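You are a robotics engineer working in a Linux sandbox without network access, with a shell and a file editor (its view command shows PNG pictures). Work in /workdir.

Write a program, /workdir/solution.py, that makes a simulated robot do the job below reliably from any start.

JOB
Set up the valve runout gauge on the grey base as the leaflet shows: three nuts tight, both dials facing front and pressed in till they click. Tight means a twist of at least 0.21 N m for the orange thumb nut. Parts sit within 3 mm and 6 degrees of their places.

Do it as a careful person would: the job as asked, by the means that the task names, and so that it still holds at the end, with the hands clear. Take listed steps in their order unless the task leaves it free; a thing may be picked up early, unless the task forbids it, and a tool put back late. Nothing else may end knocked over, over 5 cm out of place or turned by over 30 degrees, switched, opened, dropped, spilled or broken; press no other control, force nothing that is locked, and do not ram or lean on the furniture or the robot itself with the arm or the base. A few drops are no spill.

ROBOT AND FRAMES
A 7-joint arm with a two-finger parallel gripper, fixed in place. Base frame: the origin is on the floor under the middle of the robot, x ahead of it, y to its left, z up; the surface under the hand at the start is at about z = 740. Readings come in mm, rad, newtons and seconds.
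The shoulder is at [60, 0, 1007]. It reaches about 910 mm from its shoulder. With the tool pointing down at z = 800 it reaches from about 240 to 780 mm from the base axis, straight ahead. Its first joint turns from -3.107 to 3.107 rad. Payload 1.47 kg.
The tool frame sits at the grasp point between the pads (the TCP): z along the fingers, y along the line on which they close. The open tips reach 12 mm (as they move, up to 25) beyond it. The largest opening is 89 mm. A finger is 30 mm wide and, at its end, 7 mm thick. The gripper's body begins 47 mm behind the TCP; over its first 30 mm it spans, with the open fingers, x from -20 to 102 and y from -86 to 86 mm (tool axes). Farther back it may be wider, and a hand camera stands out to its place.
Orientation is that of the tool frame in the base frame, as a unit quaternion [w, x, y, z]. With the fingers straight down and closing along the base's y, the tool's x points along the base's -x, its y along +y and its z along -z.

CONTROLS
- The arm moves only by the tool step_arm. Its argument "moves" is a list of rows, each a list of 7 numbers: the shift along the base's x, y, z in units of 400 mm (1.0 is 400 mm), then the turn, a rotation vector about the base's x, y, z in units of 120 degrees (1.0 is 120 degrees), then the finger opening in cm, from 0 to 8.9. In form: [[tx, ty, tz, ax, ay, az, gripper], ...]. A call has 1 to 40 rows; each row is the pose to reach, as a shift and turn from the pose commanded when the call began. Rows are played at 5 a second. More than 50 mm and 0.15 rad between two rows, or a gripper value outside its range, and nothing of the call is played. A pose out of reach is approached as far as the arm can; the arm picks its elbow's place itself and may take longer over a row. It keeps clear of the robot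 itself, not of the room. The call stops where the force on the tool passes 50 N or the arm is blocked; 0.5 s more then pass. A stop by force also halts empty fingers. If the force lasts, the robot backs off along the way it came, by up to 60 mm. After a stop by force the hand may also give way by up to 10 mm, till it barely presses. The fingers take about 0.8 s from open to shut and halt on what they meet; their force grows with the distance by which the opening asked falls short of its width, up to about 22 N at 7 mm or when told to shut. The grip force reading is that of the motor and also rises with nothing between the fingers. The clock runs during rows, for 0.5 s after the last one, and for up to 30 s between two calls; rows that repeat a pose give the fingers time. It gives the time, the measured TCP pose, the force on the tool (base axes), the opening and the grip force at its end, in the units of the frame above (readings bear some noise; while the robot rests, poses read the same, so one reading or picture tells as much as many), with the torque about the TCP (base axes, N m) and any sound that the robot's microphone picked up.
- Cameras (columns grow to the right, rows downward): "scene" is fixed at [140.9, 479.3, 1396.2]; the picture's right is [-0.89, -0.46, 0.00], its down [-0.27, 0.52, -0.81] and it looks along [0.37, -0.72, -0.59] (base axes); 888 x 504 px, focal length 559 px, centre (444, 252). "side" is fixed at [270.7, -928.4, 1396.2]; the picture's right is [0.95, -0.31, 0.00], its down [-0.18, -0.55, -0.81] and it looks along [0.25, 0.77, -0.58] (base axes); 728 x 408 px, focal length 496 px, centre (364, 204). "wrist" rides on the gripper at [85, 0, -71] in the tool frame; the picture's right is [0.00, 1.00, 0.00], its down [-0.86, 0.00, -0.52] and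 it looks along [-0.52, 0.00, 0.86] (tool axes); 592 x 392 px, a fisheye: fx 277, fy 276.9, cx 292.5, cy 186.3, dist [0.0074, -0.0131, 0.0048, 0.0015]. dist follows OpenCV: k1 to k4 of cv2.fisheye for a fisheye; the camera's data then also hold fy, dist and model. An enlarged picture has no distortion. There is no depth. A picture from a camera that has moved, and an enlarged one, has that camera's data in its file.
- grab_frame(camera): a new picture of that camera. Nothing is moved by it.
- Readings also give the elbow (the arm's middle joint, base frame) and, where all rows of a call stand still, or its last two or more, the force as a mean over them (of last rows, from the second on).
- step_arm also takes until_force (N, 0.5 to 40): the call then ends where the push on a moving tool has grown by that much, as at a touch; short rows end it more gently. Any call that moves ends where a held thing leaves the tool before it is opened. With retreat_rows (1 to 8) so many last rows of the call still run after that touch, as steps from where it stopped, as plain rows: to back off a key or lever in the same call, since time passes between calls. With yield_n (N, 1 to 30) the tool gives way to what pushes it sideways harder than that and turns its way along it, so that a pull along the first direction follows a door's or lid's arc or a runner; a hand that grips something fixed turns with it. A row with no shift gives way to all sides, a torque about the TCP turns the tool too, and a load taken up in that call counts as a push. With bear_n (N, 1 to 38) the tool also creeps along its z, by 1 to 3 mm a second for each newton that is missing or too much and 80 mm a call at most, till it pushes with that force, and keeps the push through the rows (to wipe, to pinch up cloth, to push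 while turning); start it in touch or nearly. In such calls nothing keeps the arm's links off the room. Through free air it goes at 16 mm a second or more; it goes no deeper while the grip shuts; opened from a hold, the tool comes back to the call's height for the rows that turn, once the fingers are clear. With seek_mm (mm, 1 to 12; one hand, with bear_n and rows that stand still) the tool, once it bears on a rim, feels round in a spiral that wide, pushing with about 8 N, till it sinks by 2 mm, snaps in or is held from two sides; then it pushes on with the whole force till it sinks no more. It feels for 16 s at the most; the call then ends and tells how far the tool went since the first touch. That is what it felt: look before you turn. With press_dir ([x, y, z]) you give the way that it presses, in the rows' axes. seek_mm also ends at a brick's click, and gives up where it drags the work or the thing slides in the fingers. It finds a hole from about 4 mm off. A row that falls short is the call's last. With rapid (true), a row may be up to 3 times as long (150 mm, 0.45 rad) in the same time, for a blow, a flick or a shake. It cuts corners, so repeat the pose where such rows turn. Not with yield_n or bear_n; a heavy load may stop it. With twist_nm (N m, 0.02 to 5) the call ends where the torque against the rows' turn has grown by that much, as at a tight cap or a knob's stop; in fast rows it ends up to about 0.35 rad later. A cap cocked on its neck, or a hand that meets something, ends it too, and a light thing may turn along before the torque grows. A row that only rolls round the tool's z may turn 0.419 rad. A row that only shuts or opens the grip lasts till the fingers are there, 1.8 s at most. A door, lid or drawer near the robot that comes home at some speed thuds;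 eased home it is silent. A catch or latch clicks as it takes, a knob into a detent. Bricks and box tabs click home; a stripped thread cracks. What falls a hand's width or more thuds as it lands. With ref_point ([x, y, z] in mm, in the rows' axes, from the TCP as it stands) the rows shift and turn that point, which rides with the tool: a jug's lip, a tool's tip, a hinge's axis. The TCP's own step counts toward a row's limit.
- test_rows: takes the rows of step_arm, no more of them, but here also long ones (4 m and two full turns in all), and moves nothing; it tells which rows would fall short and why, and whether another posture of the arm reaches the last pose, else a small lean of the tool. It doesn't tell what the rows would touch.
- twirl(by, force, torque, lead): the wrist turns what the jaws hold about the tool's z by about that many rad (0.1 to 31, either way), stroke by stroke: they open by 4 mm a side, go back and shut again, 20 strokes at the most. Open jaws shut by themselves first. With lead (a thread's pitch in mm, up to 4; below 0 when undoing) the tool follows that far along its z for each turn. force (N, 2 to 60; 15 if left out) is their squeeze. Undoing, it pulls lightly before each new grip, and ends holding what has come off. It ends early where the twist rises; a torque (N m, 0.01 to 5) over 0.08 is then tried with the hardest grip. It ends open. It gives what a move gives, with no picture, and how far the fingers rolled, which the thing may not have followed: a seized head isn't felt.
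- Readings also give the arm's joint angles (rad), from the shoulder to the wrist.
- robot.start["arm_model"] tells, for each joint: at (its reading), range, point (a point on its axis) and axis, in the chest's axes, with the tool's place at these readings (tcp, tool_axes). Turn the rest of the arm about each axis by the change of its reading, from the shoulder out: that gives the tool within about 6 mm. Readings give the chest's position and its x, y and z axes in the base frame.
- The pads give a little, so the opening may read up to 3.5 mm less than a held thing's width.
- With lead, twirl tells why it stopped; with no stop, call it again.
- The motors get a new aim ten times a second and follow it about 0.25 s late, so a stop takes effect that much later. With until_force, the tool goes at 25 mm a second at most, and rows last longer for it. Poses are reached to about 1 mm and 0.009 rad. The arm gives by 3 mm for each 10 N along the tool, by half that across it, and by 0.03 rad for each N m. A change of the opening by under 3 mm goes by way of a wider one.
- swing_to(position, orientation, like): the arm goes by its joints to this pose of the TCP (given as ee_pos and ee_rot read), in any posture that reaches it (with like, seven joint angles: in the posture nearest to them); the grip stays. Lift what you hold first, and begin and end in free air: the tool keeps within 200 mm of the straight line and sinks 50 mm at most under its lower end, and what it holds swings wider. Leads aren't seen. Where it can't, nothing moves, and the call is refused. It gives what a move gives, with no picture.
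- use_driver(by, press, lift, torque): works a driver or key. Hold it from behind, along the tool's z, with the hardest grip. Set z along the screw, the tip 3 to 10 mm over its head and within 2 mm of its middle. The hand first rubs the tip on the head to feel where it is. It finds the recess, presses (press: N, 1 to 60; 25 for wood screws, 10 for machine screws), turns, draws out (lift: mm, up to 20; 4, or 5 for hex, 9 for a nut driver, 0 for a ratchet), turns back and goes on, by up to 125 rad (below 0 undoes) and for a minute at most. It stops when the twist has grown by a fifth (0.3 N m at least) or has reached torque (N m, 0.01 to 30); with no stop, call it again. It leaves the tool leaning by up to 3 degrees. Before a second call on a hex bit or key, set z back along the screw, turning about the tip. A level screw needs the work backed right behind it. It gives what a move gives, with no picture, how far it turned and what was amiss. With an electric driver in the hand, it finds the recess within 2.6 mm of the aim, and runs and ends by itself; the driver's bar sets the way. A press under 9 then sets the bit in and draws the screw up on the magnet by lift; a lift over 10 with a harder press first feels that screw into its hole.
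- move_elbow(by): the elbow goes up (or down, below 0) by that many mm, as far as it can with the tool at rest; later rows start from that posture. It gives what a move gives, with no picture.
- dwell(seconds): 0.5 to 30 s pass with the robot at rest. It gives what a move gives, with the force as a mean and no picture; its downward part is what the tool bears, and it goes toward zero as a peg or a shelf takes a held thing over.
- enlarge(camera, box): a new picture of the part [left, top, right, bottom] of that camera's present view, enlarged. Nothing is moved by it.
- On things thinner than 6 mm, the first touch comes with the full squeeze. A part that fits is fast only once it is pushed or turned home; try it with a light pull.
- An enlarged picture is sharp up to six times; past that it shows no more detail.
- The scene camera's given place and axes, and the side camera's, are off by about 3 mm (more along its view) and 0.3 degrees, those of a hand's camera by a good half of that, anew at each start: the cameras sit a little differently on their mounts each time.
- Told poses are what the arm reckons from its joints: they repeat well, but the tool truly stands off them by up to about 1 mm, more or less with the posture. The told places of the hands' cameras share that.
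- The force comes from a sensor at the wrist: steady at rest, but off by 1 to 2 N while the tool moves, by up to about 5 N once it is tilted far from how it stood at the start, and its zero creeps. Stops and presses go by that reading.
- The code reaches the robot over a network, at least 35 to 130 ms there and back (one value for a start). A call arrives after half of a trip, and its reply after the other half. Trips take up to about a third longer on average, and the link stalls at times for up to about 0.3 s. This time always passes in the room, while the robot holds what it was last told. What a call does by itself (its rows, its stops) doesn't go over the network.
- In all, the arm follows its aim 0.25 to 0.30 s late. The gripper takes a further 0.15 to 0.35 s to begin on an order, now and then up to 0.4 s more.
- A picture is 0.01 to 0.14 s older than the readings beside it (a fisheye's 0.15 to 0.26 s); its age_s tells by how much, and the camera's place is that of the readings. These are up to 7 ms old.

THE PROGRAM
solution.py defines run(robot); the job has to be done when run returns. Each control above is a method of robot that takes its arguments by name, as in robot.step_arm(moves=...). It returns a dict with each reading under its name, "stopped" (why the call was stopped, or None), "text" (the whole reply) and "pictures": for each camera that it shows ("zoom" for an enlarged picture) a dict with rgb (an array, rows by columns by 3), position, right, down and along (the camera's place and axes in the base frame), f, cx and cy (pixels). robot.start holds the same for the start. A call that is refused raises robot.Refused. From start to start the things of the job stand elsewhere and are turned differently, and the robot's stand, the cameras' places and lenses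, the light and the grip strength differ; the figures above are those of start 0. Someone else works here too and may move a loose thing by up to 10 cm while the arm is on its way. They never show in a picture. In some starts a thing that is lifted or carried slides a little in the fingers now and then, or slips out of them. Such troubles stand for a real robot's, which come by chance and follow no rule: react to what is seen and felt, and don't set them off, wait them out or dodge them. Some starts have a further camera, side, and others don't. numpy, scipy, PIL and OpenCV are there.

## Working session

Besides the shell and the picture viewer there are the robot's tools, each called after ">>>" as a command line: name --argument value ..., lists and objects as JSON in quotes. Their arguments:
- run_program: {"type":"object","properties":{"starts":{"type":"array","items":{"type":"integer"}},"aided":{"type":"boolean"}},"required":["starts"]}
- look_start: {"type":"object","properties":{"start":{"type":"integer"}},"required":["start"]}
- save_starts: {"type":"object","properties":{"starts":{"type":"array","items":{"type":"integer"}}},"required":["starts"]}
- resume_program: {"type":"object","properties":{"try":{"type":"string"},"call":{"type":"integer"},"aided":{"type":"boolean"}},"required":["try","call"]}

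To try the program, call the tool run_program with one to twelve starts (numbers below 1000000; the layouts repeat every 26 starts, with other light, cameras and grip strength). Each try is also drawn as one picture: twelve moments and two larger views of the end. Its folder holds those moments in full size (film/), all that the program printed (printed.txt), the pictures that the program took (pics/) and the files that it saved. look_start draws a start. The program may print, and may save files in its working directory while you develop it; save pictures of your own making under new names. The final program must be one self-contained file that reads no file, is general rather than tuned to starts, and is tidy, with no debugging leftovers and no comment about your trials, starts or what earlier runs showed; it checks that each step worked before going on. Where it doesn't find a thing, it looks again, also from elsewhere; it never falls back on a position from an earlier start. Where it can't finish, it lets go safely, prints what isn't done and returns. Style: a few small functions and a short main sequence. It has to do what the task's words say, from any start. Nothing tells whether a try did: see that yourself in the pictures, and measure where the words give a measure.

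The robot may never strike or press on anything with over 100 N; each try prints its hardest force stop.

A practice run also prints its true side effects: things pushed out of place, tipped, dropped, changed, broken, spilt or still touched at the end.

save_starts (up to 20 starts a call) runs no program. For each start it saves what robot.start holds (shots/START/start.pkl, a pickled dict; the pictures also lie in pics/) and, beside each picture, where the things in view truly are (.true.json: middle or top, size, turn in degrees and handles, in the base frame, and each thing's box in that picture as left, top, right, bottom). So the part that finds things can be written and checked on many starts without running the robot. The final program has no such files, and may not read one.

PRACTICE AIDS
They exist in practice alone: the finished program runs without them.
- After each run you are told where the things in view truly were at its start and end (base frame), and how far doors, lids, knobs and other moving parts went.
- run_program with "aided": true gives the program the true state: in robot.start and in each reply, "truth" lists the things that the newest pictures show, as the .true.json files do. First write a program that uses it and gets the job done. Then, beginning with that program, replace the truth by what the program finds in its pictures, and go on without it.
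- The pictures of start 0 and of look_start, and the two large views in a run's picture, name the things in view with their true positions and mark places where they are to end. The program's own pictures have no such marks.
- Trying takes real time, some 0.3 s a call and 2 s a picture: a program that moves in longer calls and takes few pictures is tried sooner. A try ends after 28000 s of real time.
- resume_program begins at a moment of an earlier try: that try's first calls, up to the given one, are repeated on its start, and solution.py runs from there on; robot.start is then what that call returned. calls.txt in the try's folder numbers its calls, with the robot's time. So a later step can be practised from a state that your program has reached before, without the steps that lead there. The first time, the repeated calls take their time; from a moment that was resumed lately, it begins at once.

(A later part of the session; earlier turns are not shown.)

View /tmp/a.png

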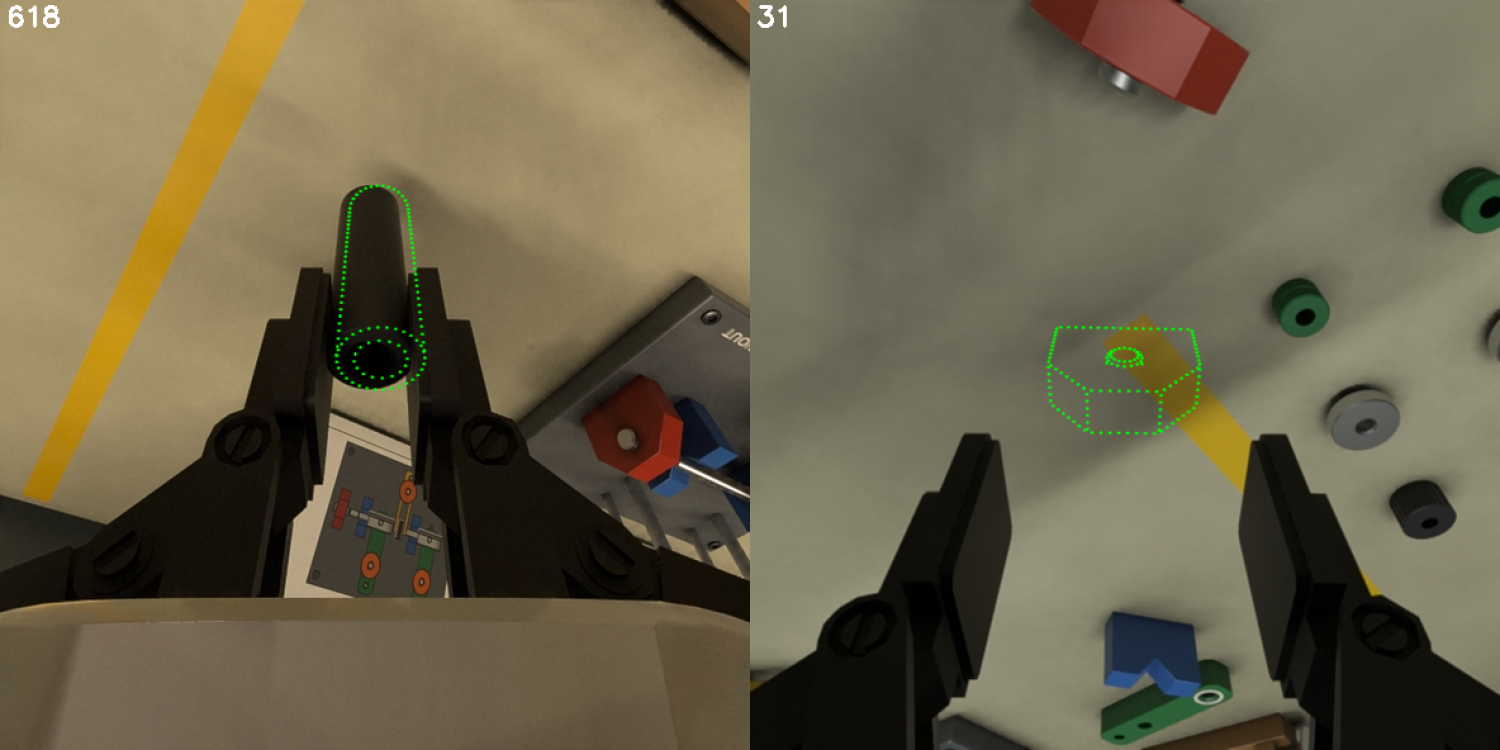

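```bash
cd /workdir && ls && wc -l src/*.py
```

```text
dev
pics
runs
shots
solution.py
src
start0
  170 src/a_geom.py
  118 src/b_things.py
  139 src/c_vision.py
  214 src/c_wsearch.py
  124 src/d_arm.py
  222 src/e_plan.py
  135 src/f_hand.py
  125 src/g_survey.py
  279 src/h_work.py
   22 src/z_main.py
 1548 total
```

```bash
cd /workdir && cat src/a_geom.py src/b_things.py
```

```text
"""Builds the valve runout gauge from the loose parts on the bench, in the leaflet's order.

Every thing is a union of convex solids. Its pose is found by fitting the solids' edges to
pictures of the hand camera, on the bench as well as in the hand. Lengths are in mm, poses
are 4 x 4 matrices in the robot's base frame.
"""
import collections
import contextlib
import functools
import itertools
import math
import re

import cv2
import numpy as np
from scipy.optimize import least_squares
from scipy.spatial import ConvexHull, cKDTree
from scipy.spatial.transform import Rotation

X, Y, Z = np.eye(3)
inv, norm = np.linalg.inv, np.linalg.norm


# ---------------------------------------------------------------- poses and shapes

def shift(*offset):
    T = np.eye(4)
    T[:3, 3] = np.hstack(offset)
    return T


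def turn(axis, degrees):
    T = np.eye(4)
    T[:3, :3] = cv2.Rodrigues(np.asarray(axis, float) * math.radians(degrees))[0]
    return T


def apply(T, points):
    return np.asarray(points, float) @ T[:3, :3].T + T[:3, 3]


def rotvec(T):
    return Rotation.from_matrix(T[:3, :3]).as_rotvec()


def nudged(T, delta):
    """T shifted by delta[:3] and turned about its own origin by the vector delta[3:]."""
    moved = shift(T[:3, 3] + delta[:3])
    moved[:3, :3] = cv2.Rodrigues(np.asarray(delta[3:], float))[0] @ T[:3, :3]
    return moved


def difference(A, B):
    """The delta that nudges B into A."""
    return np.r_[A[:3, 3] - B[:3, 3], rotvec(A @ inv(B))]


def box(xs, ys, zs, corner=0):
    """Corner points of a box whose upright edges may be rounded."""
    arc = np.radians(np.arange(0, 91, 15))
    outline = [(x - sx * corner * (1 - math.cos(a)), y - sy * corner * (1 - math.sin(a)))
               for x, sx in zip(xs, (-1, 1)) for y, sy in zip(ys, (-1, 1)) for a in arc]
    return np.array([(x, y, z) for x, y in outline for z in zs], float)


def slab(outline, ys):
    """Corner points of an outline in x and z that is drawn out along y."""
    return np.array([(x, y, z) for x, z in outline for y in ys], float)


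def circle(centre, axis, radius, count=None):
    count = count or (16 if radius < 6 else 32)
    angle = (np.arange(count) + 0.5) * 2 * np.pi / count
    u, v = np.roll(axis, 1), np.roll(axis, 2)
    return centre + radius * (1 + 3.3 / count ** 2) * (
        np.outer(np.cos(angle), u) + np.outer(np.sin(angle), v))


def rod(foot, axis, *profile):
    """Corner points of a turned piece, given as (height, radius) pairs."""
    count = 16 if max(r for _, r in profile) < 6 else 32
    return np.vstack([circle(np.add(foot, h * axis), axis, r, count) for h, r in profile])


def thinned(points, spacing):
    return points[np.unique((points / spacing).round(), axis=0, return_index=True)[1]]


class Shape:
    """Convex solids and circular marks (centre, normal, radius), sampled along their edges.

    stress tells how much each solid's edges count, where small solids tell the thing from others.
    glint is the width of the highlights on a shiny thing, which aren't edges.
    """

    def __init__(self, solids, marks=(), spacing=2.5, stress=itertools.repeat(1), glint=0.0):
        self.glint = glint
        self.hulls = [ConvexHull(points) for points in solids]
        self.planes = [np.unique(h.equations.round(5), axis=0) for h in self.hulls]
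        self.corners = [h.points[h.vertices] for h in self.hulls]
        rows = []
        for hull, factor in zip(self.hulls, stress):
            for a, b, n1, n2 in self.hull_edges(hull):
                count = max(1, round(norm(b - a) / spacing))
                weight, crease = factor * norm(b - a) / count / spacing, n1 @ n2 < 0.8
                rows += [np.r_[a + (b - a) * (k + 0.5) / count, (b - a) / norm(b - a), n1, n2,
                               weight, crease] for k in range(count)]
        rows = np.array(rows)
        rows = rows[sum(self.depth(p, rows[:, :3]) < 0.02 for p in self.planes) < 2]
        for centre, normal, radius in marks:
            points = circle(centre, normal, radius, 16)
            points = centre + (points - centre) * radius / norm(points[0] - centre)
            rows = np.vstack([rows] + [np.r_[p, np.cross(normal, p - centre) / radius, normal,
                                             normal, 1, 1] for p in points])
        self.points, self.tangents, self.left, self.right = np.split(rows[:, :12], 4, axis=1)
        self.weights, self.creases = rows[:, 12], rows[:, 13] > 0
        self.vertices = np.vstack(self.corners)
        self.centre = (self.vertices.min(0) + self.vertices.max(0)) / 2
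        self.radius = norm(self.vertices - self.centre, axis=1).max()
        faces = np.vstack([self.scatter(h.points[corners], 2 * spacing)
                           for h in self.hulls for corners in h.simplices])
        self.skin = np.vstack([thinned(self.points, spacing), thinned(faces, 2 * spacing)])

    @staticmethod
    def scatter(triangle, spacing):
        count = math.ceil(norm(triangle - np.roll(triangle, 1, 0), axis=1).max() / spacing)
        a, b = np.triu_indices(count + 1)
        return np.c_[a, b - a, count - b] @ triangle / count

    @staticmethod
    def hull_edges(hull):
        for i, near in enumerate(hull.neighbors):
            for j in near[near > i]:
                n1, n2 = hull.equations[i, :3], hull.equations[j, :3]
                if n1 @ n2 < 0.9999:
                    a, b = hull.points[np.intersect1d(hull.simplices[i], hull.simplices[j])]
                    yield a, b, n1, n2

    @staticmethod
    def depth(planes, points):
        return (points @ planes[:, :3].T + planes[:, 3]).max(1)

    def holds(self, points, margin=0.0):
        return np.any([self.depth(planes, points) < margin for planes in self.planes], axis=0)

    def near_sight(self, eye, points):
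        rays = (points - eye) / norm(points - eye, axis=1, keepdims=True)
        return (norm(self.centre - eye) ** 2 - (rays @ (self.centre - eye)) ** 2 < self.radius ** 2).any()

    def hides(self, eye, points, margin=-0.1):
        """Whether the shape, grown by margin, lies between eye and each point (own frame)."""
        hidden = np.zeros(len(points), bool)
        for planes in self.planes if self.near_sight(eye, points) else ():
            start = planes[:, :3] @ eye + planes[:, 3] - margin
            slope = (points - eye) @ planes[:, :3].T
            cut = -start / np.where(abs(slope) < 1e-9, 1e-9, slope)
            enter = np.where(slope < 0, cut, 0).max(1)
            leave = np.where(slope >= 0, cut, 1).min(1)
            hidden |= enter < leave
        return hidden

    def facing(self, eye):
        """Indices of the edge samples that are turned toward eye (own frame)."""
        sight = eye - self.points
        a, b = (sight * self.left).sum(1) > 0, (sight * self.right).sum(1) > 0
        return np.flatnonzero((a != b) | (a & self.creases))

    def outline(self, eye):
        shown = self.facing(eye)
        return shown[~self.hides(eye, self.points[shown])]


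# ---------------------------------------------------------------- the things of the job

def pin(x, y, bottom, top, radius, bevel=1.0):
    return rod((x, y, 0), Z, (bottom, radius), (top - bevel, radius), (top, radius - bevel))


def both_halves(outline, ys):
    return [slab([(side * x, z) for x, z in outline], ys) for side in (-1, 1)]


BENCH = 740.0
PLATE = np.vstack([box((-77 + i, 83 - i), (-134 + i, 66 - i), (-d, d - 16), 1.8 - i)
                   for i, d in ((0, 1.75), (0.23, 0.88), (0.88, 0.23), (1.75, 0))])
SHAPES = {
    "base": Shape(
        [PLATE, box((-70, -36), (-32.5, -13.5), (0, 29.7)),
         pin(-63, -23, 29.7, 44, 3), pin(-46, -23, 29.7, 59.5, 4),
         pin(48, 27, 0, 92, 4), pin(69, 27, 0, 83, 3),
         pin(48, -54, 0, 78, 4), pin(69, -54, 0, 69, 3)]
        + [pin(x, y, 0, 12, 3) for x in (-15, 15) for y in (0, -80, -115)]
        + [pin(x, y, 0, 2, 4.5, 0) for x in (-67, 73) for y in (-124, 56)],
        [((0, y, 0.3), Z, 5) for y in (0, -80, -115)]),
    "leaflet": Shape([apply(turn(Y, 29), box((0, 1.5), (-210, 210), (1, 304)))], spacing=5),
    "holder": Shape([box((-24, 24), (-60, 60), (0, 46), 1.5)],
                    [((0, y, z), Z, r) for y in (-34, 34) for z, r in ((46, 5.6), (45, 4.5))]),
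    "rest": Shape([box((-14, 14), (-50, 50), (0, 12))]
                  + [box(xs, ys, (12, 27)) for xs in ((-14, -4), (4, 14))
                     for ys in ((-48, -38), (32, 42))]),
    "vee": Shape(both_halves([(0, 0), (22, 0), (22, 30), (9, 30), (0, 21)], (-7, 7))),
    "stop": Shape([slab([(-22, 0), (22, 0), (22, 24), (10, 38), (-10, 38), (-22, 24)], (-7, 7)),
                   rod((0, 0, 26), Y, (-11.5, 4), (-10.5, 5), (10.5, 5), (11.5, 4))]),
    "valve": Shape([rod((0, 0, 0), Y, (-65, 3.5), (-60, 3.5)), rod((0, 0, 0), Y, (-60, 3.5), (47.5, 3.5)),
                    rod((0, 0, 0), Y, (47.5, 3.5), (55, 6.3)),
                    rod((0, 0, 0), Y, (55, 6.3), (61, 15), (62.6, 18), (63.6, 18), (65, 17))],
                   stress=(4, 0.6, 1.5, 1), glint=3),
    "roller": Shape([box((-25, 12), (-10, 10), (0, 18), 4.3),
                     box((11, 51), (5.6, 9.1), (6.8, 17)), box((11, 51), (-9.1, -5.6), (6.8, 17)),
                     rod((46, 0, 11), Y, (-4.9, 11), (4.9, 11))],
                    [((x, 0, z), n, r) for x, r in ((0, 4.5), (-17, 3.5))
                     for z, n in ((18, Z), (0, -Z))]),
    "nut": Shape([rod((0, 0, 0), Z, (0, 14), (16, 14))],
                 [((0, 0, 16), Z, 4.2), ((0, 0, 0), -Z, 4.2)]),
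    "black": Shape([rod((0, 0, 0), Z, (0, 10), (66, 10))], [((0, 0, 66), Z, 6)]),
    "brass": Shape([rod((0, 0, 0), Z, (0, 10), (52, 10))], [((0, 0, 52), Z, 6)]),
    "arm": Shape([box((-60, 30), (-11, 11), (0, 14), 7)],
                 [((x, 0, z), n, r) for x, r in ((0, 4.5), (21, 3.5)) for z, n in ((14, Z), (0, -Z))]
                 + [((-48, 0, 14), Z, 8), ((-48, 0, 14), Z, 6), ((-48, 0, 0), -Z, 4.5)]),
    "dial": Shape([rod((0, 0, 0), X, (-9, 20.3), (-8.3, 21), (-5, 21)),
                   rod((0, 0, 0), X, (-5, 19.2), (8.2, 19.2)),
                   rod((0, 0, 0), Z, (-25, 7), (-17, 7)), rod((0, 0, 0), Z, (19, 3), (29, 3)),
                   rod((0, 0, 0), Z, (-48.4, 2), (-44.8, 4), (-25, 4)),
                   rod((0, 0, 0), Z, (-61, 1), (-59, 2), (-48.4, 2))],
                  [((-9, 0, 0), -X, 19.3)], stress=(0.4, 0.4, 1.5, 3, 3, 2)),
}

# Ranges of hue, saturation and brightness, in a picture whose bench has BENCH_COLOUR.
BENCH_COLOUR = (0.62, 0.6, 0.5)
GREY, WOOD = ((-60, 300), (0, 0.13), (0.2, 9)), ((26, 38), (0.27, 0.62), (0.3, 9))
COLOURS = {
    "base": GREY, "leaflet": GREY, "holder": WOOD, "rest": WOOD, "dial": GREY,
    "vee": ((190, 245), (0.15, 1), (0.08, 9)), "arm": ((85, 160), (0.14, 1), (0.1, 9)),
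    "stop": ((-15, 16), (0.33, 1), (0.15, 9)), "nut": ((15, 29), (0.42, 1), (0.3, 9)),
    "roller": ((36, 54), (0.42, 1), (0.3, 9)), "brass": ((30, 62), (0.36, 1), (0.2, 9)),
    "black": ((-60, 300), (0, 0.45), (0, 0.48)), "valve": ((-60, 300), (0, 0.3), (0, 0.62))}

# The turns that leave a thing looking the same, and the ways it lies on the bench (usual first).
FLIPS = [np.eye(4), turn(Z, 180)]
SPINS = [turn(Z, angle) for angle in range(0, 360, 30)]
TWINS = {kind: [np.eye(4)] for kind in SHAPES}
TWINS.update(vee=FLIPS, stop=FLIPS, holder=FLIPS, valve=[turn(Y, a) for a in range(0, 360, 30)])
UP, ON_END, SIDES = np.eye(4), turn(Y, 90), [turn(X, 90), turn(X, -90)]
LYING = {kind: [UP] for kind in SHAPES}
LYING.update(
    vee=[UP, SIDES[0], ON_END, turn(X, 180)], stop=[UP, turn(X, 78), ON_END, turn(X, 180)],
    roller=[UP, *SIDES, turn(Y, 176)], arm=[UP, *SIDES, turn(X, 180)],
    valve=[turn(X, 6.5), turn(X, -90)],
    dial=[ON_END, turn(Y, -90), turn(X, 72), turn(X, -72), turn(Y, 103), turn(Y, -103)])
for name in ("nut", "black", "brass"):
    TWINS[name], LYING[name] = SPINS, [UP, ON_END]

# Where a thing lies or stands in its wooden keeper.
KEEPERS = {"valve": ("rest", [flip @ shift(0, y, 25) for flip in FLIPS for y in (-5, 0, 5)]),
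           "dial": ("holder", [shift(0, y, 71) @ spin for y in (-34, 34) for spin in SPINS])}


def laid(kind, lie, heading=0, spot=(0, 0)):
    """The pose of a thing that lies on the bench with its middle over spot."""
    T = turn(Z, heading) @ lie @ shift(-SHAPES[kind].centre)
    return shift(spot, BENCH - apply(T, SHAPES[kind].vertices)[:, 2].min()) @ T


class Thing:
    def __init__(self, kind, pose):
        self.kind, self.shape, self.pose, self.seated = kind, SHAPES[kind], pose, False

    @property
    def centre(self):
        return apply(self.pose, self.shape.centre)

    @property
    def skin(self):
        return apply(self.pose, self.shape.skin)

    def overlaps(self, other):
        return (norm(other.centre - self.centre) < 12
                or other.shape.holds(apply(inv(other.pose), self.skin), 1).mean() > 0.15)


# The seats in the leaflet's order: kind, place on the base, and how far the thing slides in.
SEATS = [
    ("stop", (0, -115, 0), 12), ("vee", (0, -80, 0), 12), ("vee", (0, 0, 0), 12),
    ("valve", (0, -38, 26), 10), ("roller", (-46, -23, 29.7), 30), ("nut", (-46, -23, 47.7), 12),
    ("black", (48, 27, 0), 92), ("brass", (48, -54, 0), 78),
    ("arm", (48, -54, 52), 26), ("arm", (48, 27, 66), 26),
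    ("nut", (48, -54, 66), 12), ("nut", (48, 27, 80), 12),
    ("dial", (0, -54, 91), 36), ("dial", (0, 27, 105), 36)]
```

```bash
cd /workdir && cat src/c_vision.py src/c_wsearch.py
```

```text
# ---------------------------------------------------------------- pictures

class View:
    """An undistorted picture of the hand camera, with the hand's pose and gap at that time."""

    def __init__(self, picture, tool, gap, mount_error, balance=None):
        rgb = cv2.GaussianBlur(picture["rgb"].astype(np.float32), (0, 0), 1.0)
        self.log, self.size = np.log(rgb + 25), np.array(rgb.shape[1::-1])
        self.f, self.centre = picture["f"], np.array([picture["cx"], picture["cy"]]) - 0.5
        self.told = shift(picture["position"])
        axes = np.column_stack([picture[k] for k in ("right", "down", "along")])
        self.told[:3, :3] = Rotation.from_matrix(axes).as_matrix()
        self.pose, self.tool, self.hand = self.told @ mount_error, tool, (fingers(round(gap)), tool)
        self.clear = ~self.silhouette(*self.hand, grown=4)
        self.balance = np.median(rgb[self.clear], axis=0) if balance is None else balance
        self.hsv = cv2.cvtColor((rgb / self.balance * BENCH_COLOUR).astype(np.float32), cv2.COLOR_RGB2HSV)
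        self.hsv[..., 0] = (self.hsv[..., 0] + 60) % 360 - 60
        self.hsv[..., 2] /= np.percentile(self.hsv[..., 2][self.clear], 75)

    def project(self, points):
        local = apply(inv(self.pose), points)
        depth = np.maximum(local[..., 2:], 1)
        return self.centre + self.f * local[..., :2] / depth, depth[..., 0]

    def on_level(self, pixels, height):
        """The points at that height which show at the pixels."""
        rays = np.c_[(pixels - self.centre) / self.f, np.ones(len(pixels))] @ self.pose[:3, :3].T
        return self.pose[:3, 3] + rays * (height - self.pose[2, 3]) / np.minimum(rays[:, 2:], -0.05)

    def shows(self, pixels):
        """Whether the pixels lie in the picture and beside the hand."""
        inside = ((pixels > 2) & (pixels < self.size - 3)).all(-1)
        return inside & self.at(self.clear, pixels)

    def at(self, image, pixels):
        u, v = np.moveaxis(np.clip(pixels + 0.5, 0, self.size - 1).astype(int), -1, 0)
        return image[v, u]

    def silhouette(self, shape, T, grown=0):
        mask = np.zeros(self.size[::-1], np.uint8)
        for corners in shape.corners:
            pixels = np.clip(self.project(apply(T, corners))[0], -9000, 9000)
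            cv2.fillConvexPoly(mask, cv2.convexHull(pixels.round().astype(np.int32)), 1)
        return cv2.dilate(mask, np.ones((2 * grown + 1,) * 2)) > 0

    def coloured(self, colour):
        return (cv2.inRange(self.hsv, *np.transpose(colour)) > 0) & self.clear

    def edge_maps(self):
        """For eight directions: how well an edge across that direction shows near each pixel."""
        small = cv2.resize(self.log, None, fx=0.5, fy=0.5, interpolation=cv2.INTER_AREA)
        gy, gx = np.gradient(small, axis=(0, 1))
        twice = ((gx + 1j * gy) ** 2).sum(2)
        slope = np.sqrt(abs(twice))
        strength = np.clip((slope - 0.025) / (slope + 0.05), 0, 1)
        maps = [strength * np.clip(np.cos(np.angle(twice) - k * np.pi / 4), 0, 1) for k in range(8)]
        return np.array([cv2.GaussianBlur(cv2.dilate(m.astype(np.float32), np.ones((3, 3))), (0, 0), 1)
                         for m in maps])


def sample(image, pixels):
    pixels = pixels.astype(np.float32)
    return cv2.remap(image, pixels[..., 0], pixels[..., 1], cv2.INTER_LINEAR,
                     borderMode=cv2.BORDER_REPLICATE)


def edge_offsets(view, shape, T, reach, blockers):
    """Searches the picture across each visible edge sample, for reach mm to both sides.

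    Returns per sample: how a nudge of T moves it across its edge, the offsets and strengths
    of the picture's edges there, its weight and the size of a pixel.
    """
    eye = view.pose[:3, 3]
    shown = shape.outline(apply(inv(T), eye))
    points = apply(T, shape.points[shown])
    pixels = view.project(points)[0]
    keep = ((pixels > 2) & (pixels < view.size - 3)).all(1)
    for other, place in [view.hand, *blockers]:
        keep[keep] = ~other.hides(apply(inv(place), eye), apply(inv(place), points[keep]), 0.3)
    shown, points = shown[keep], points[keep]
    if len(shown) < 8:
        return None
    tangents = shape.tangents[shown] @ T[:3, :3].T
    across = np.cross(tangents, points - eye)
    seen_length = norm(across, axis=1) / norm(points - eye, axis=1)
    across /= norm(across, axis=1, keepdims=True)
    pixels, depth = view.project(points)
    along = view.project(points + tangents * 0.1)[0] - pixels
    normal = along[:, ::-1] * (1, -1) / (norm(along, axis=1, keepdims=True) + 1e-9)
    pixel = 0.1 / ((view.project(points + across * 0.1)[0] - pixels) * normal).sum(1)
    size = np.median(abs(pixel))
    count = int(np.clip((reach + shape.glint) / size, 3, 60)) + 2
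    steps = np.arange(-count, count + 1)
    lines = pixels[:, None] + steps[:, None] * normal[:, None]
    beside = normal[:, None, ::-1] * (1.5, -1.5)
    profile = sum(sample(view.log, lines + k * beside) for k in (-1, 0, 1)) / 3
    if shape.glint:
        profile = cv2.morphologyEx(profile, cv2.MORPH_OPEN, np.ones((1, 2 * round(shape.glint / 2 / size) + 1)))
    slope = norm(profile[:, 2:] - profile[:, :-2], axis=2) / 2
    a, b, c = slope[:, :-2], slope[:, 1:-1], slope[:, 2:]
    peak = (b > a) & (b >= c)
    offsets = steps[2:-2] + np.where(peak, (a - c) / np.minimum(2 * (a - 2 * b + c), -1e-9), 0)
    strength = peak * np.clip((b - 0.012) / (b + 0.03), 0, 1)
    motion = np.c_[across, np.cross(points - T[:3, 3], across)]
    return motion, offsets * pixel[:, None], strength, shape.weights[shown] * seen_length, abs(pixel)


def fit(shape, guess, views, spread, blockers=(), reaches=(5, 2.5, 1.2, 0.8), axes=np.eye(4)):
    """Moves the shape from guess till its edges lie on those of the pictures.

    spread holds how far it may shift along (mm) and turn about (degrees) the given axes.
    Returns the pose and the share of its visible edges that the pictures bear out, with an
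    allowance for a shiny thing, whose outline mirrors its surroundings.
    """
    frame = np.kron(np.eye(2), axes[:3, :3])
    prior = frame @ np.diag(np.r_[spread[:3], np.radians(spread[3:])] ** -2.0) @ frame.T
    T, share = guess, 0.0
    for reach in reaches:
        found = [f for f in (edge_offsets(v, shape, T, reach, blockers) for v in views) if f]
        if not found:
            return guess, 0.0
        away, delta = difference(T, guess), np.zeros(6)
        for blur in np.linspace(0.6, 0.25, 6) * reach:
            matrix, vector, borne = prior.copy(), -prior @ away, []
            for motion, offsets, strength, weight, pixel in found:
                width = np.maximum(1.2 * pixel, max(blur, 0.3 + shape.glint / 10))[:, None]
                odds = strength * np.exp(-0.5 * ((offsets - (motion @ delta)[:, None]) / width) ** 2)
                total = odds.sum(1) + 1e-9
                support = total / (total + 0.15)
                trust = weight * support / (3 * width[:, 0]) ** 2
                matrix += motion.T @ (motion * trust[:, None])
                vector += motion.T @ (trust * (odds * offsets).sum(1) / total)
                borne.append((weight @ np.minimum(total / 0.3, 1), weight.sum()))
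            delta = np.linalg.solve(matrix, vector)
        T, share = nudged(T, delta), np.divide(*np.sum(borne, axis=0))
    return T, share * (1 + shape.glint / 18)


# ---------------------------------------------------------------- finding things

FLAT, PROPPED = (5, 5, 0.3, 0.3, 0.3, 6), (5, 5, 6, 10, 10, 8)
SOCKETS = {("dial", "holder"), ("dial", "arm")}
# How a thing is taken to lie: as it is laid out, on any of its sides, or as it may have fallen.
USUAL, ANY_SIDE, ANYHOW = range(3)


def ranked(pairs):
    return sorted(pairs, key=lambda pair: -pair[0])


def headings(kind, T, count):
    """The pose T turned to count headings, less those that look alike."""
    angles = np.arange(count) * 360 / count
    for twin in TWINS[kind][1:]:
        spin = T @ twin @ inv(T)
        if spin[2, 2] > 0.999:
            angles = angles[angles < (179.9 if spin[0, 0] < -0.999 else 1)]
    return [turn(Z, angle) @ T for angle in angles]


def any_lies(kind):
    """Turns that bring each side and each corner of a thing to the top."""
    lies = []
    for pitch, spin in itertools.product(range(-90, 91, 30), range(0, 360, 30)):
        lie = turn(X, pitch) @ turn(Y, spin)
        if all((lie @ twin)[2] @ old[2] < 0.92 for old in lies for twin in TWINS[kind]):
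            lies.append(lie)
    return lies


def templates(kind, manner):
    """Poses in which a thing of the kind may lie over the origin."""
    if manner == ANYHOW:
        lies = [shift(0, 0, BENCH + 30) @ lie @ shift(-SHAPES[kind].centre) for lie in any_lies(kind)]
    else:
        lies = [laid(kind, lie) for lie in LYING[kind][:1 if manner == USUAL and kind != "dial" else None]]
        lies += [shift(0, 0, BENCH + 25)] if kind == "valve" else []
    return [T for lie in lies for T in headings(kind, lie, 4 * math.ceil(SHAPES[kind].radius / 5))]


def template_scores(view, shape, T, spots, mask):
    """How well the picture fits the shape at the pose T, shifted to each of the spots."""
    middle = shift(spots.mean(0)) @ T
    shown = shape.facing(apply(inv(middle), view.pose[:3, 3]))
    length = np.cumsum(shape.weights[shown])
    shown = shown[np.searchsorted(length, np.linspace(0.3, length[-1] - 0.3, 48))]
    edge = apply(middle, shape.points[shown])
    along = view.project(edge + shape.tangents[shown] @ T[:3, :3].T)[0] - view.project(edge)[0]
    direction = np.round(np.arctan2(along[:, 0], -along[:, 1]) * 8 / np.pi).astype(int) % 8
    core = apply(T, 0.3 * shape.centre + 0.7 * shape.skin[::len(shape.skin) // 12])
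    scores = view.at(mask, view.project(core + spots[:, None])[0]).mean(1) ** 0.5
    good = scores > 0.55
    pixels = view.project(apply(T, shape.points[shown]) + spots[good, None])[0]
    u, v = np.moveaxis(np.clip(pixels / 2 + 0.25, 0, view.size // 2 - 1).astype(int), -1, 0)
    scores[good] *= np.where(view.shows(pixels), view.edge_maps[direction, v, u], 0.15).mean(1)
    return scores * good


def unexplained(kind, view, known, manner):
    """The pixels that have the kind's colour, less those of the known things."""
    mask = view.coloured(COLOURS[kind])
    for thing in known:
        if thing.kind != "rest" and (thing.kind != "base" or manner == USUAL):
            mask &= ~view.silhouette(thing.shape, thing.pose, 1)
    return mask


def tiles(shape, height, view, mask):
    """Spots of the bench over which the shape's middle may be, in groups that lie close together."""
    step = max(2.5, shape.radius / 25)
    seeds = cv2.morphologyEx(mask.astype(np.uint8), cv2.MORPH_OPEN, np.ones((2, 2)))
    spots = view.on_level(np.argwhere(cv2.dilate(seeds, np.ones((7, 7)))[::2, ::2])[:, ::-1] * 2, height)
    spots = spots[(spots[:, 0] > 270) & (spots[:, 0] < 930)]
    spots = np.unique((spots / step).round() * (step, step, 0), axis=0)
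    groups = np.unique(spots // (32 * step), axis=0, return_inverse=True)[1].ravel()
    return [spots[groups == group] for group in set(groups) if sum(groups == group) > 8]


def best_spot(shape, T, spots, masks):
    """The best score of the shape at T shifted to one of the spots, and that pose."""
    scores = np.mean([template_scores(view, shape, T, spots, masks[view]) for view in masks], axis=0)
    return scores.max(), shift(spots[scores.argmax()]) @ T


def guesses(kind, masks, manner):
    """Scored poses at which the views, with their masks, may show a thing of the kind."""
    shape, poses = SHAPES[kind], templates(kind, manner)
    height = apply(poses[0], shape.centre)[2]
    for view, mask in masks.items():
        for spots in tiles(shape, height, view, mask):
            near = best_views(masks, spots.mean(0) + height * Z, 4)
            flat = (best_spot(shape, T, spots, {view: mask}) for T in poses)
            if manner != ANYHOW:
                yield from flat
            elif len(near) > 1 and view in near[-2:]:
                for _, T in ranked(flat)[:25]:
                    sight = view.pose[:3, 3] - apply(T, shape.centre)
                    line_of_sight = np.outer(np.arange(-27, 90, 3), sight / sight[2])
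                    yield best_spot(shape, T, line_of_sight, {other: masks[other] for other in near})


def solids(things):
    return [(thing.shape, thing.pose) for thing in things]


def crossing(kind, T, known):
    """The share of a thing at T that would lie inside the known things."""
    skin, centre = apply(T, SHAPES[kind].skin[::5]), apply(T, SHAPES[kind].centre)
    return sum(other.shape.holds(apply(inv(other.pose), skin), -1.5).mean() for other in known
               if norm(other.centre - centre) < other.shape.radius + SHAPES[kind].radius
               and (kind, other.kind) not in SOCKETS)


def colour_match(kind, T, views, known):
    """How far a thing at T would have its colour, where the views show it."""
    shape, matches = SHAPES[kind], []
    core = apply(T, 0.25 * shape.centre + 0.75 * shape.skin[::5])
    for view in views:
        points = core
        for other, place in solids(known):
            points = points[~other.hides(apply(inv(place), view.pose[:3, 3]), apply(inv(place), points))]
        pixels = view.project(points)[0]
        matches += list(view.at(view.coloured(COLOURS[kind]), pixels[view.shows(pixels)]))
    enough = 0.22 if kind in ("valve", "dial", "brass") else 0.5
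    return min(1, sum(matches) / max(len(matches), len(core) / 2) / enough)


def wrong_side(T, views):
    """The share of the views in which a dial at T shows its other side: only the face has a hub."""
    wrong = []
    for view in views:
        sight = apply(inv(T), view.pose[:3, 3])
        rings = [circle(8.4 * np.sign(sight[0]) * X, X, radius) for radius in (0.6, 1.4, 4.5)]
        pixels = view.project(apply(T, rings))[0]
        if abs(sight[0]) > 0.4 * norm(sight) and view.shows(pixels).all():
            light = sample(view.log, pixels).mean(2)
            wrong.append((np.percentile(light[2], 15) - light[:2].min() > 0.09) != (sight[0] < 0))
    return np.mean(wrong or 0)


def judge(kind, T, views, known, spread, reaches=(5, 2.5, 1.2, 0.8)):
    """Fits a thing of the kind from the guess T; returns how sure it is and its pose."""
    T, share = fit(SHAPES[kind], T, views, spread, solids(known), reaches)
    sunk = max(0, BENCH - 1.5 - apply(T, SHAPES[kind].vertices)[:, 2].min())
    flaws = 3 * crossing(kind, T, known) + sunk / 20 + (0.3 * wrong_side(T, views) if kind == "dial" else 0)
    return share * colour_match(kind, T, views, known) ** 0.5 - flaws, T


def propped(kind, sure, T, views, known):
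    """Tries whether a thing that fits poorly as it lies at T is propped up on something."""
    shape, tries = SHAPES[kind], [(sure + 0.04, T)]
    level = np.delete(T[:3, :3].T, abs(T[2, :3]).argmax(), axis=0)
    centre = shift(apply(T, shape.centre))
    for axis in (0 * Z, *level, *-level) if 0.3 < sure < 0.9 else ():
        tilted = centre @ turn(axis, 14) @ inv(centre) @ T
        rise = max(0, BENCH - apply(tilted, shape.vertices)[:, 2].min())
        tries.append(judge(kind, shift(0, 0, rise) @ tilted, views, known, PROPPED))
    best, T = max(tries, key=lambda pair: pair[0])
    return max(sure, best - 0.04), T


def best_views(views, point, count=3):
    """The views that show the point best."""
    def worth(view):
        pixel, depth = view.project(point)
        return view.f / depth * (1.5 - abs(pixel - view.centre).max() / view.centre[0])
    return sorted((v for v in views if v.shows(v.project(point)[0])), key=worth)[-count:]


def search(kind, views, known, manner=USUAL):
    """Fits of things of the kind that aren't known yet, as (sureness, pose), the best first."""
    shape, tried, found = SHAPES[kind], [], []
    marks = shape.vertices[::max(1, len(shape.vertices) // 8)]
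    masks = {view: unexplained(kind, view, known, manner) for view in views}
    for score, T in ranked(guesses(kind, masks, manner)):
        if len(found) == 12 or score < 0.15:
            break
        if all(abs(apply(T, marks) - old).max() > 14 for old in tried) and crossing(kind, T, known) < 0.2:
            tried += [apply(T @ twin, marks) for twin in TWINS[kind]]
            near = best_views(views, apply(T, shape.centre))
            if manner == ANYHOW:
                T = fit(shape, T, near, PROPPED, solids(known), (8, 5, 3))[0]
            found.append(judge(kind, T, near, known, PROPPED if manner == ANYHOW else FLAT))
    return ranked(found)


def find_leaflet(base, views):
    """The leaflet leans against the wall, somewhere behind the base."""
    places = [base.pose @ shift(x, y, -16) for x in (100, 120) for y in range(-200, 201, 20)]
    fits = [fit(SHAPES["leaflet"], T, views, (10, 10, 0.3, 0.3, 1, 2), reaches=(12, 6, 3, 1.5)) for T in places]
    return Thing("leaflet", max(fits, key=lambda f: f[1])[0])


def calibrate(base, views):
    """Finds how the hand camera sits off its told place, from views of the base from several sides."""
    corners = apply(base.pose, base.shape.corners[0][::8])
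    views = [v for v in views if v.shows(v.project(corners)[0]).mean() > 0.7]
    middle = shift(base.shape.centre)
    sightings = [inv(v.pose) @ fit(base.shape, base.pose, [v], (5, 5, 5, 1, 1, 1))[0] @ middle for v in views]

    def misfits(guess):
        mount, pose = nudged(np.eye(4), guess[:6]), nudged(base.pose, guess[6:])
        misses = [difference(v.told @ mount @ seen, pose @ middle) for v, seen in zip(views, sightings)]
        return np.r_[np.ravel(misses / np.repeat([0.6, 0.005], 3)),
                     guess[:6] / (2, 2, 4, 0.003, 0.003, 0.003),
                     (pose[2, 3] - BENCH - 16) / 0.3, pose[2, :2] / 0.0005]

    best = least_squares(misfits, np.zeros(12), loss="soft_l1", x_scale="jac").x
    base.pose = nudged(base.pose, best[6:])
    return nudged(np.eye(4), best[:6])
```

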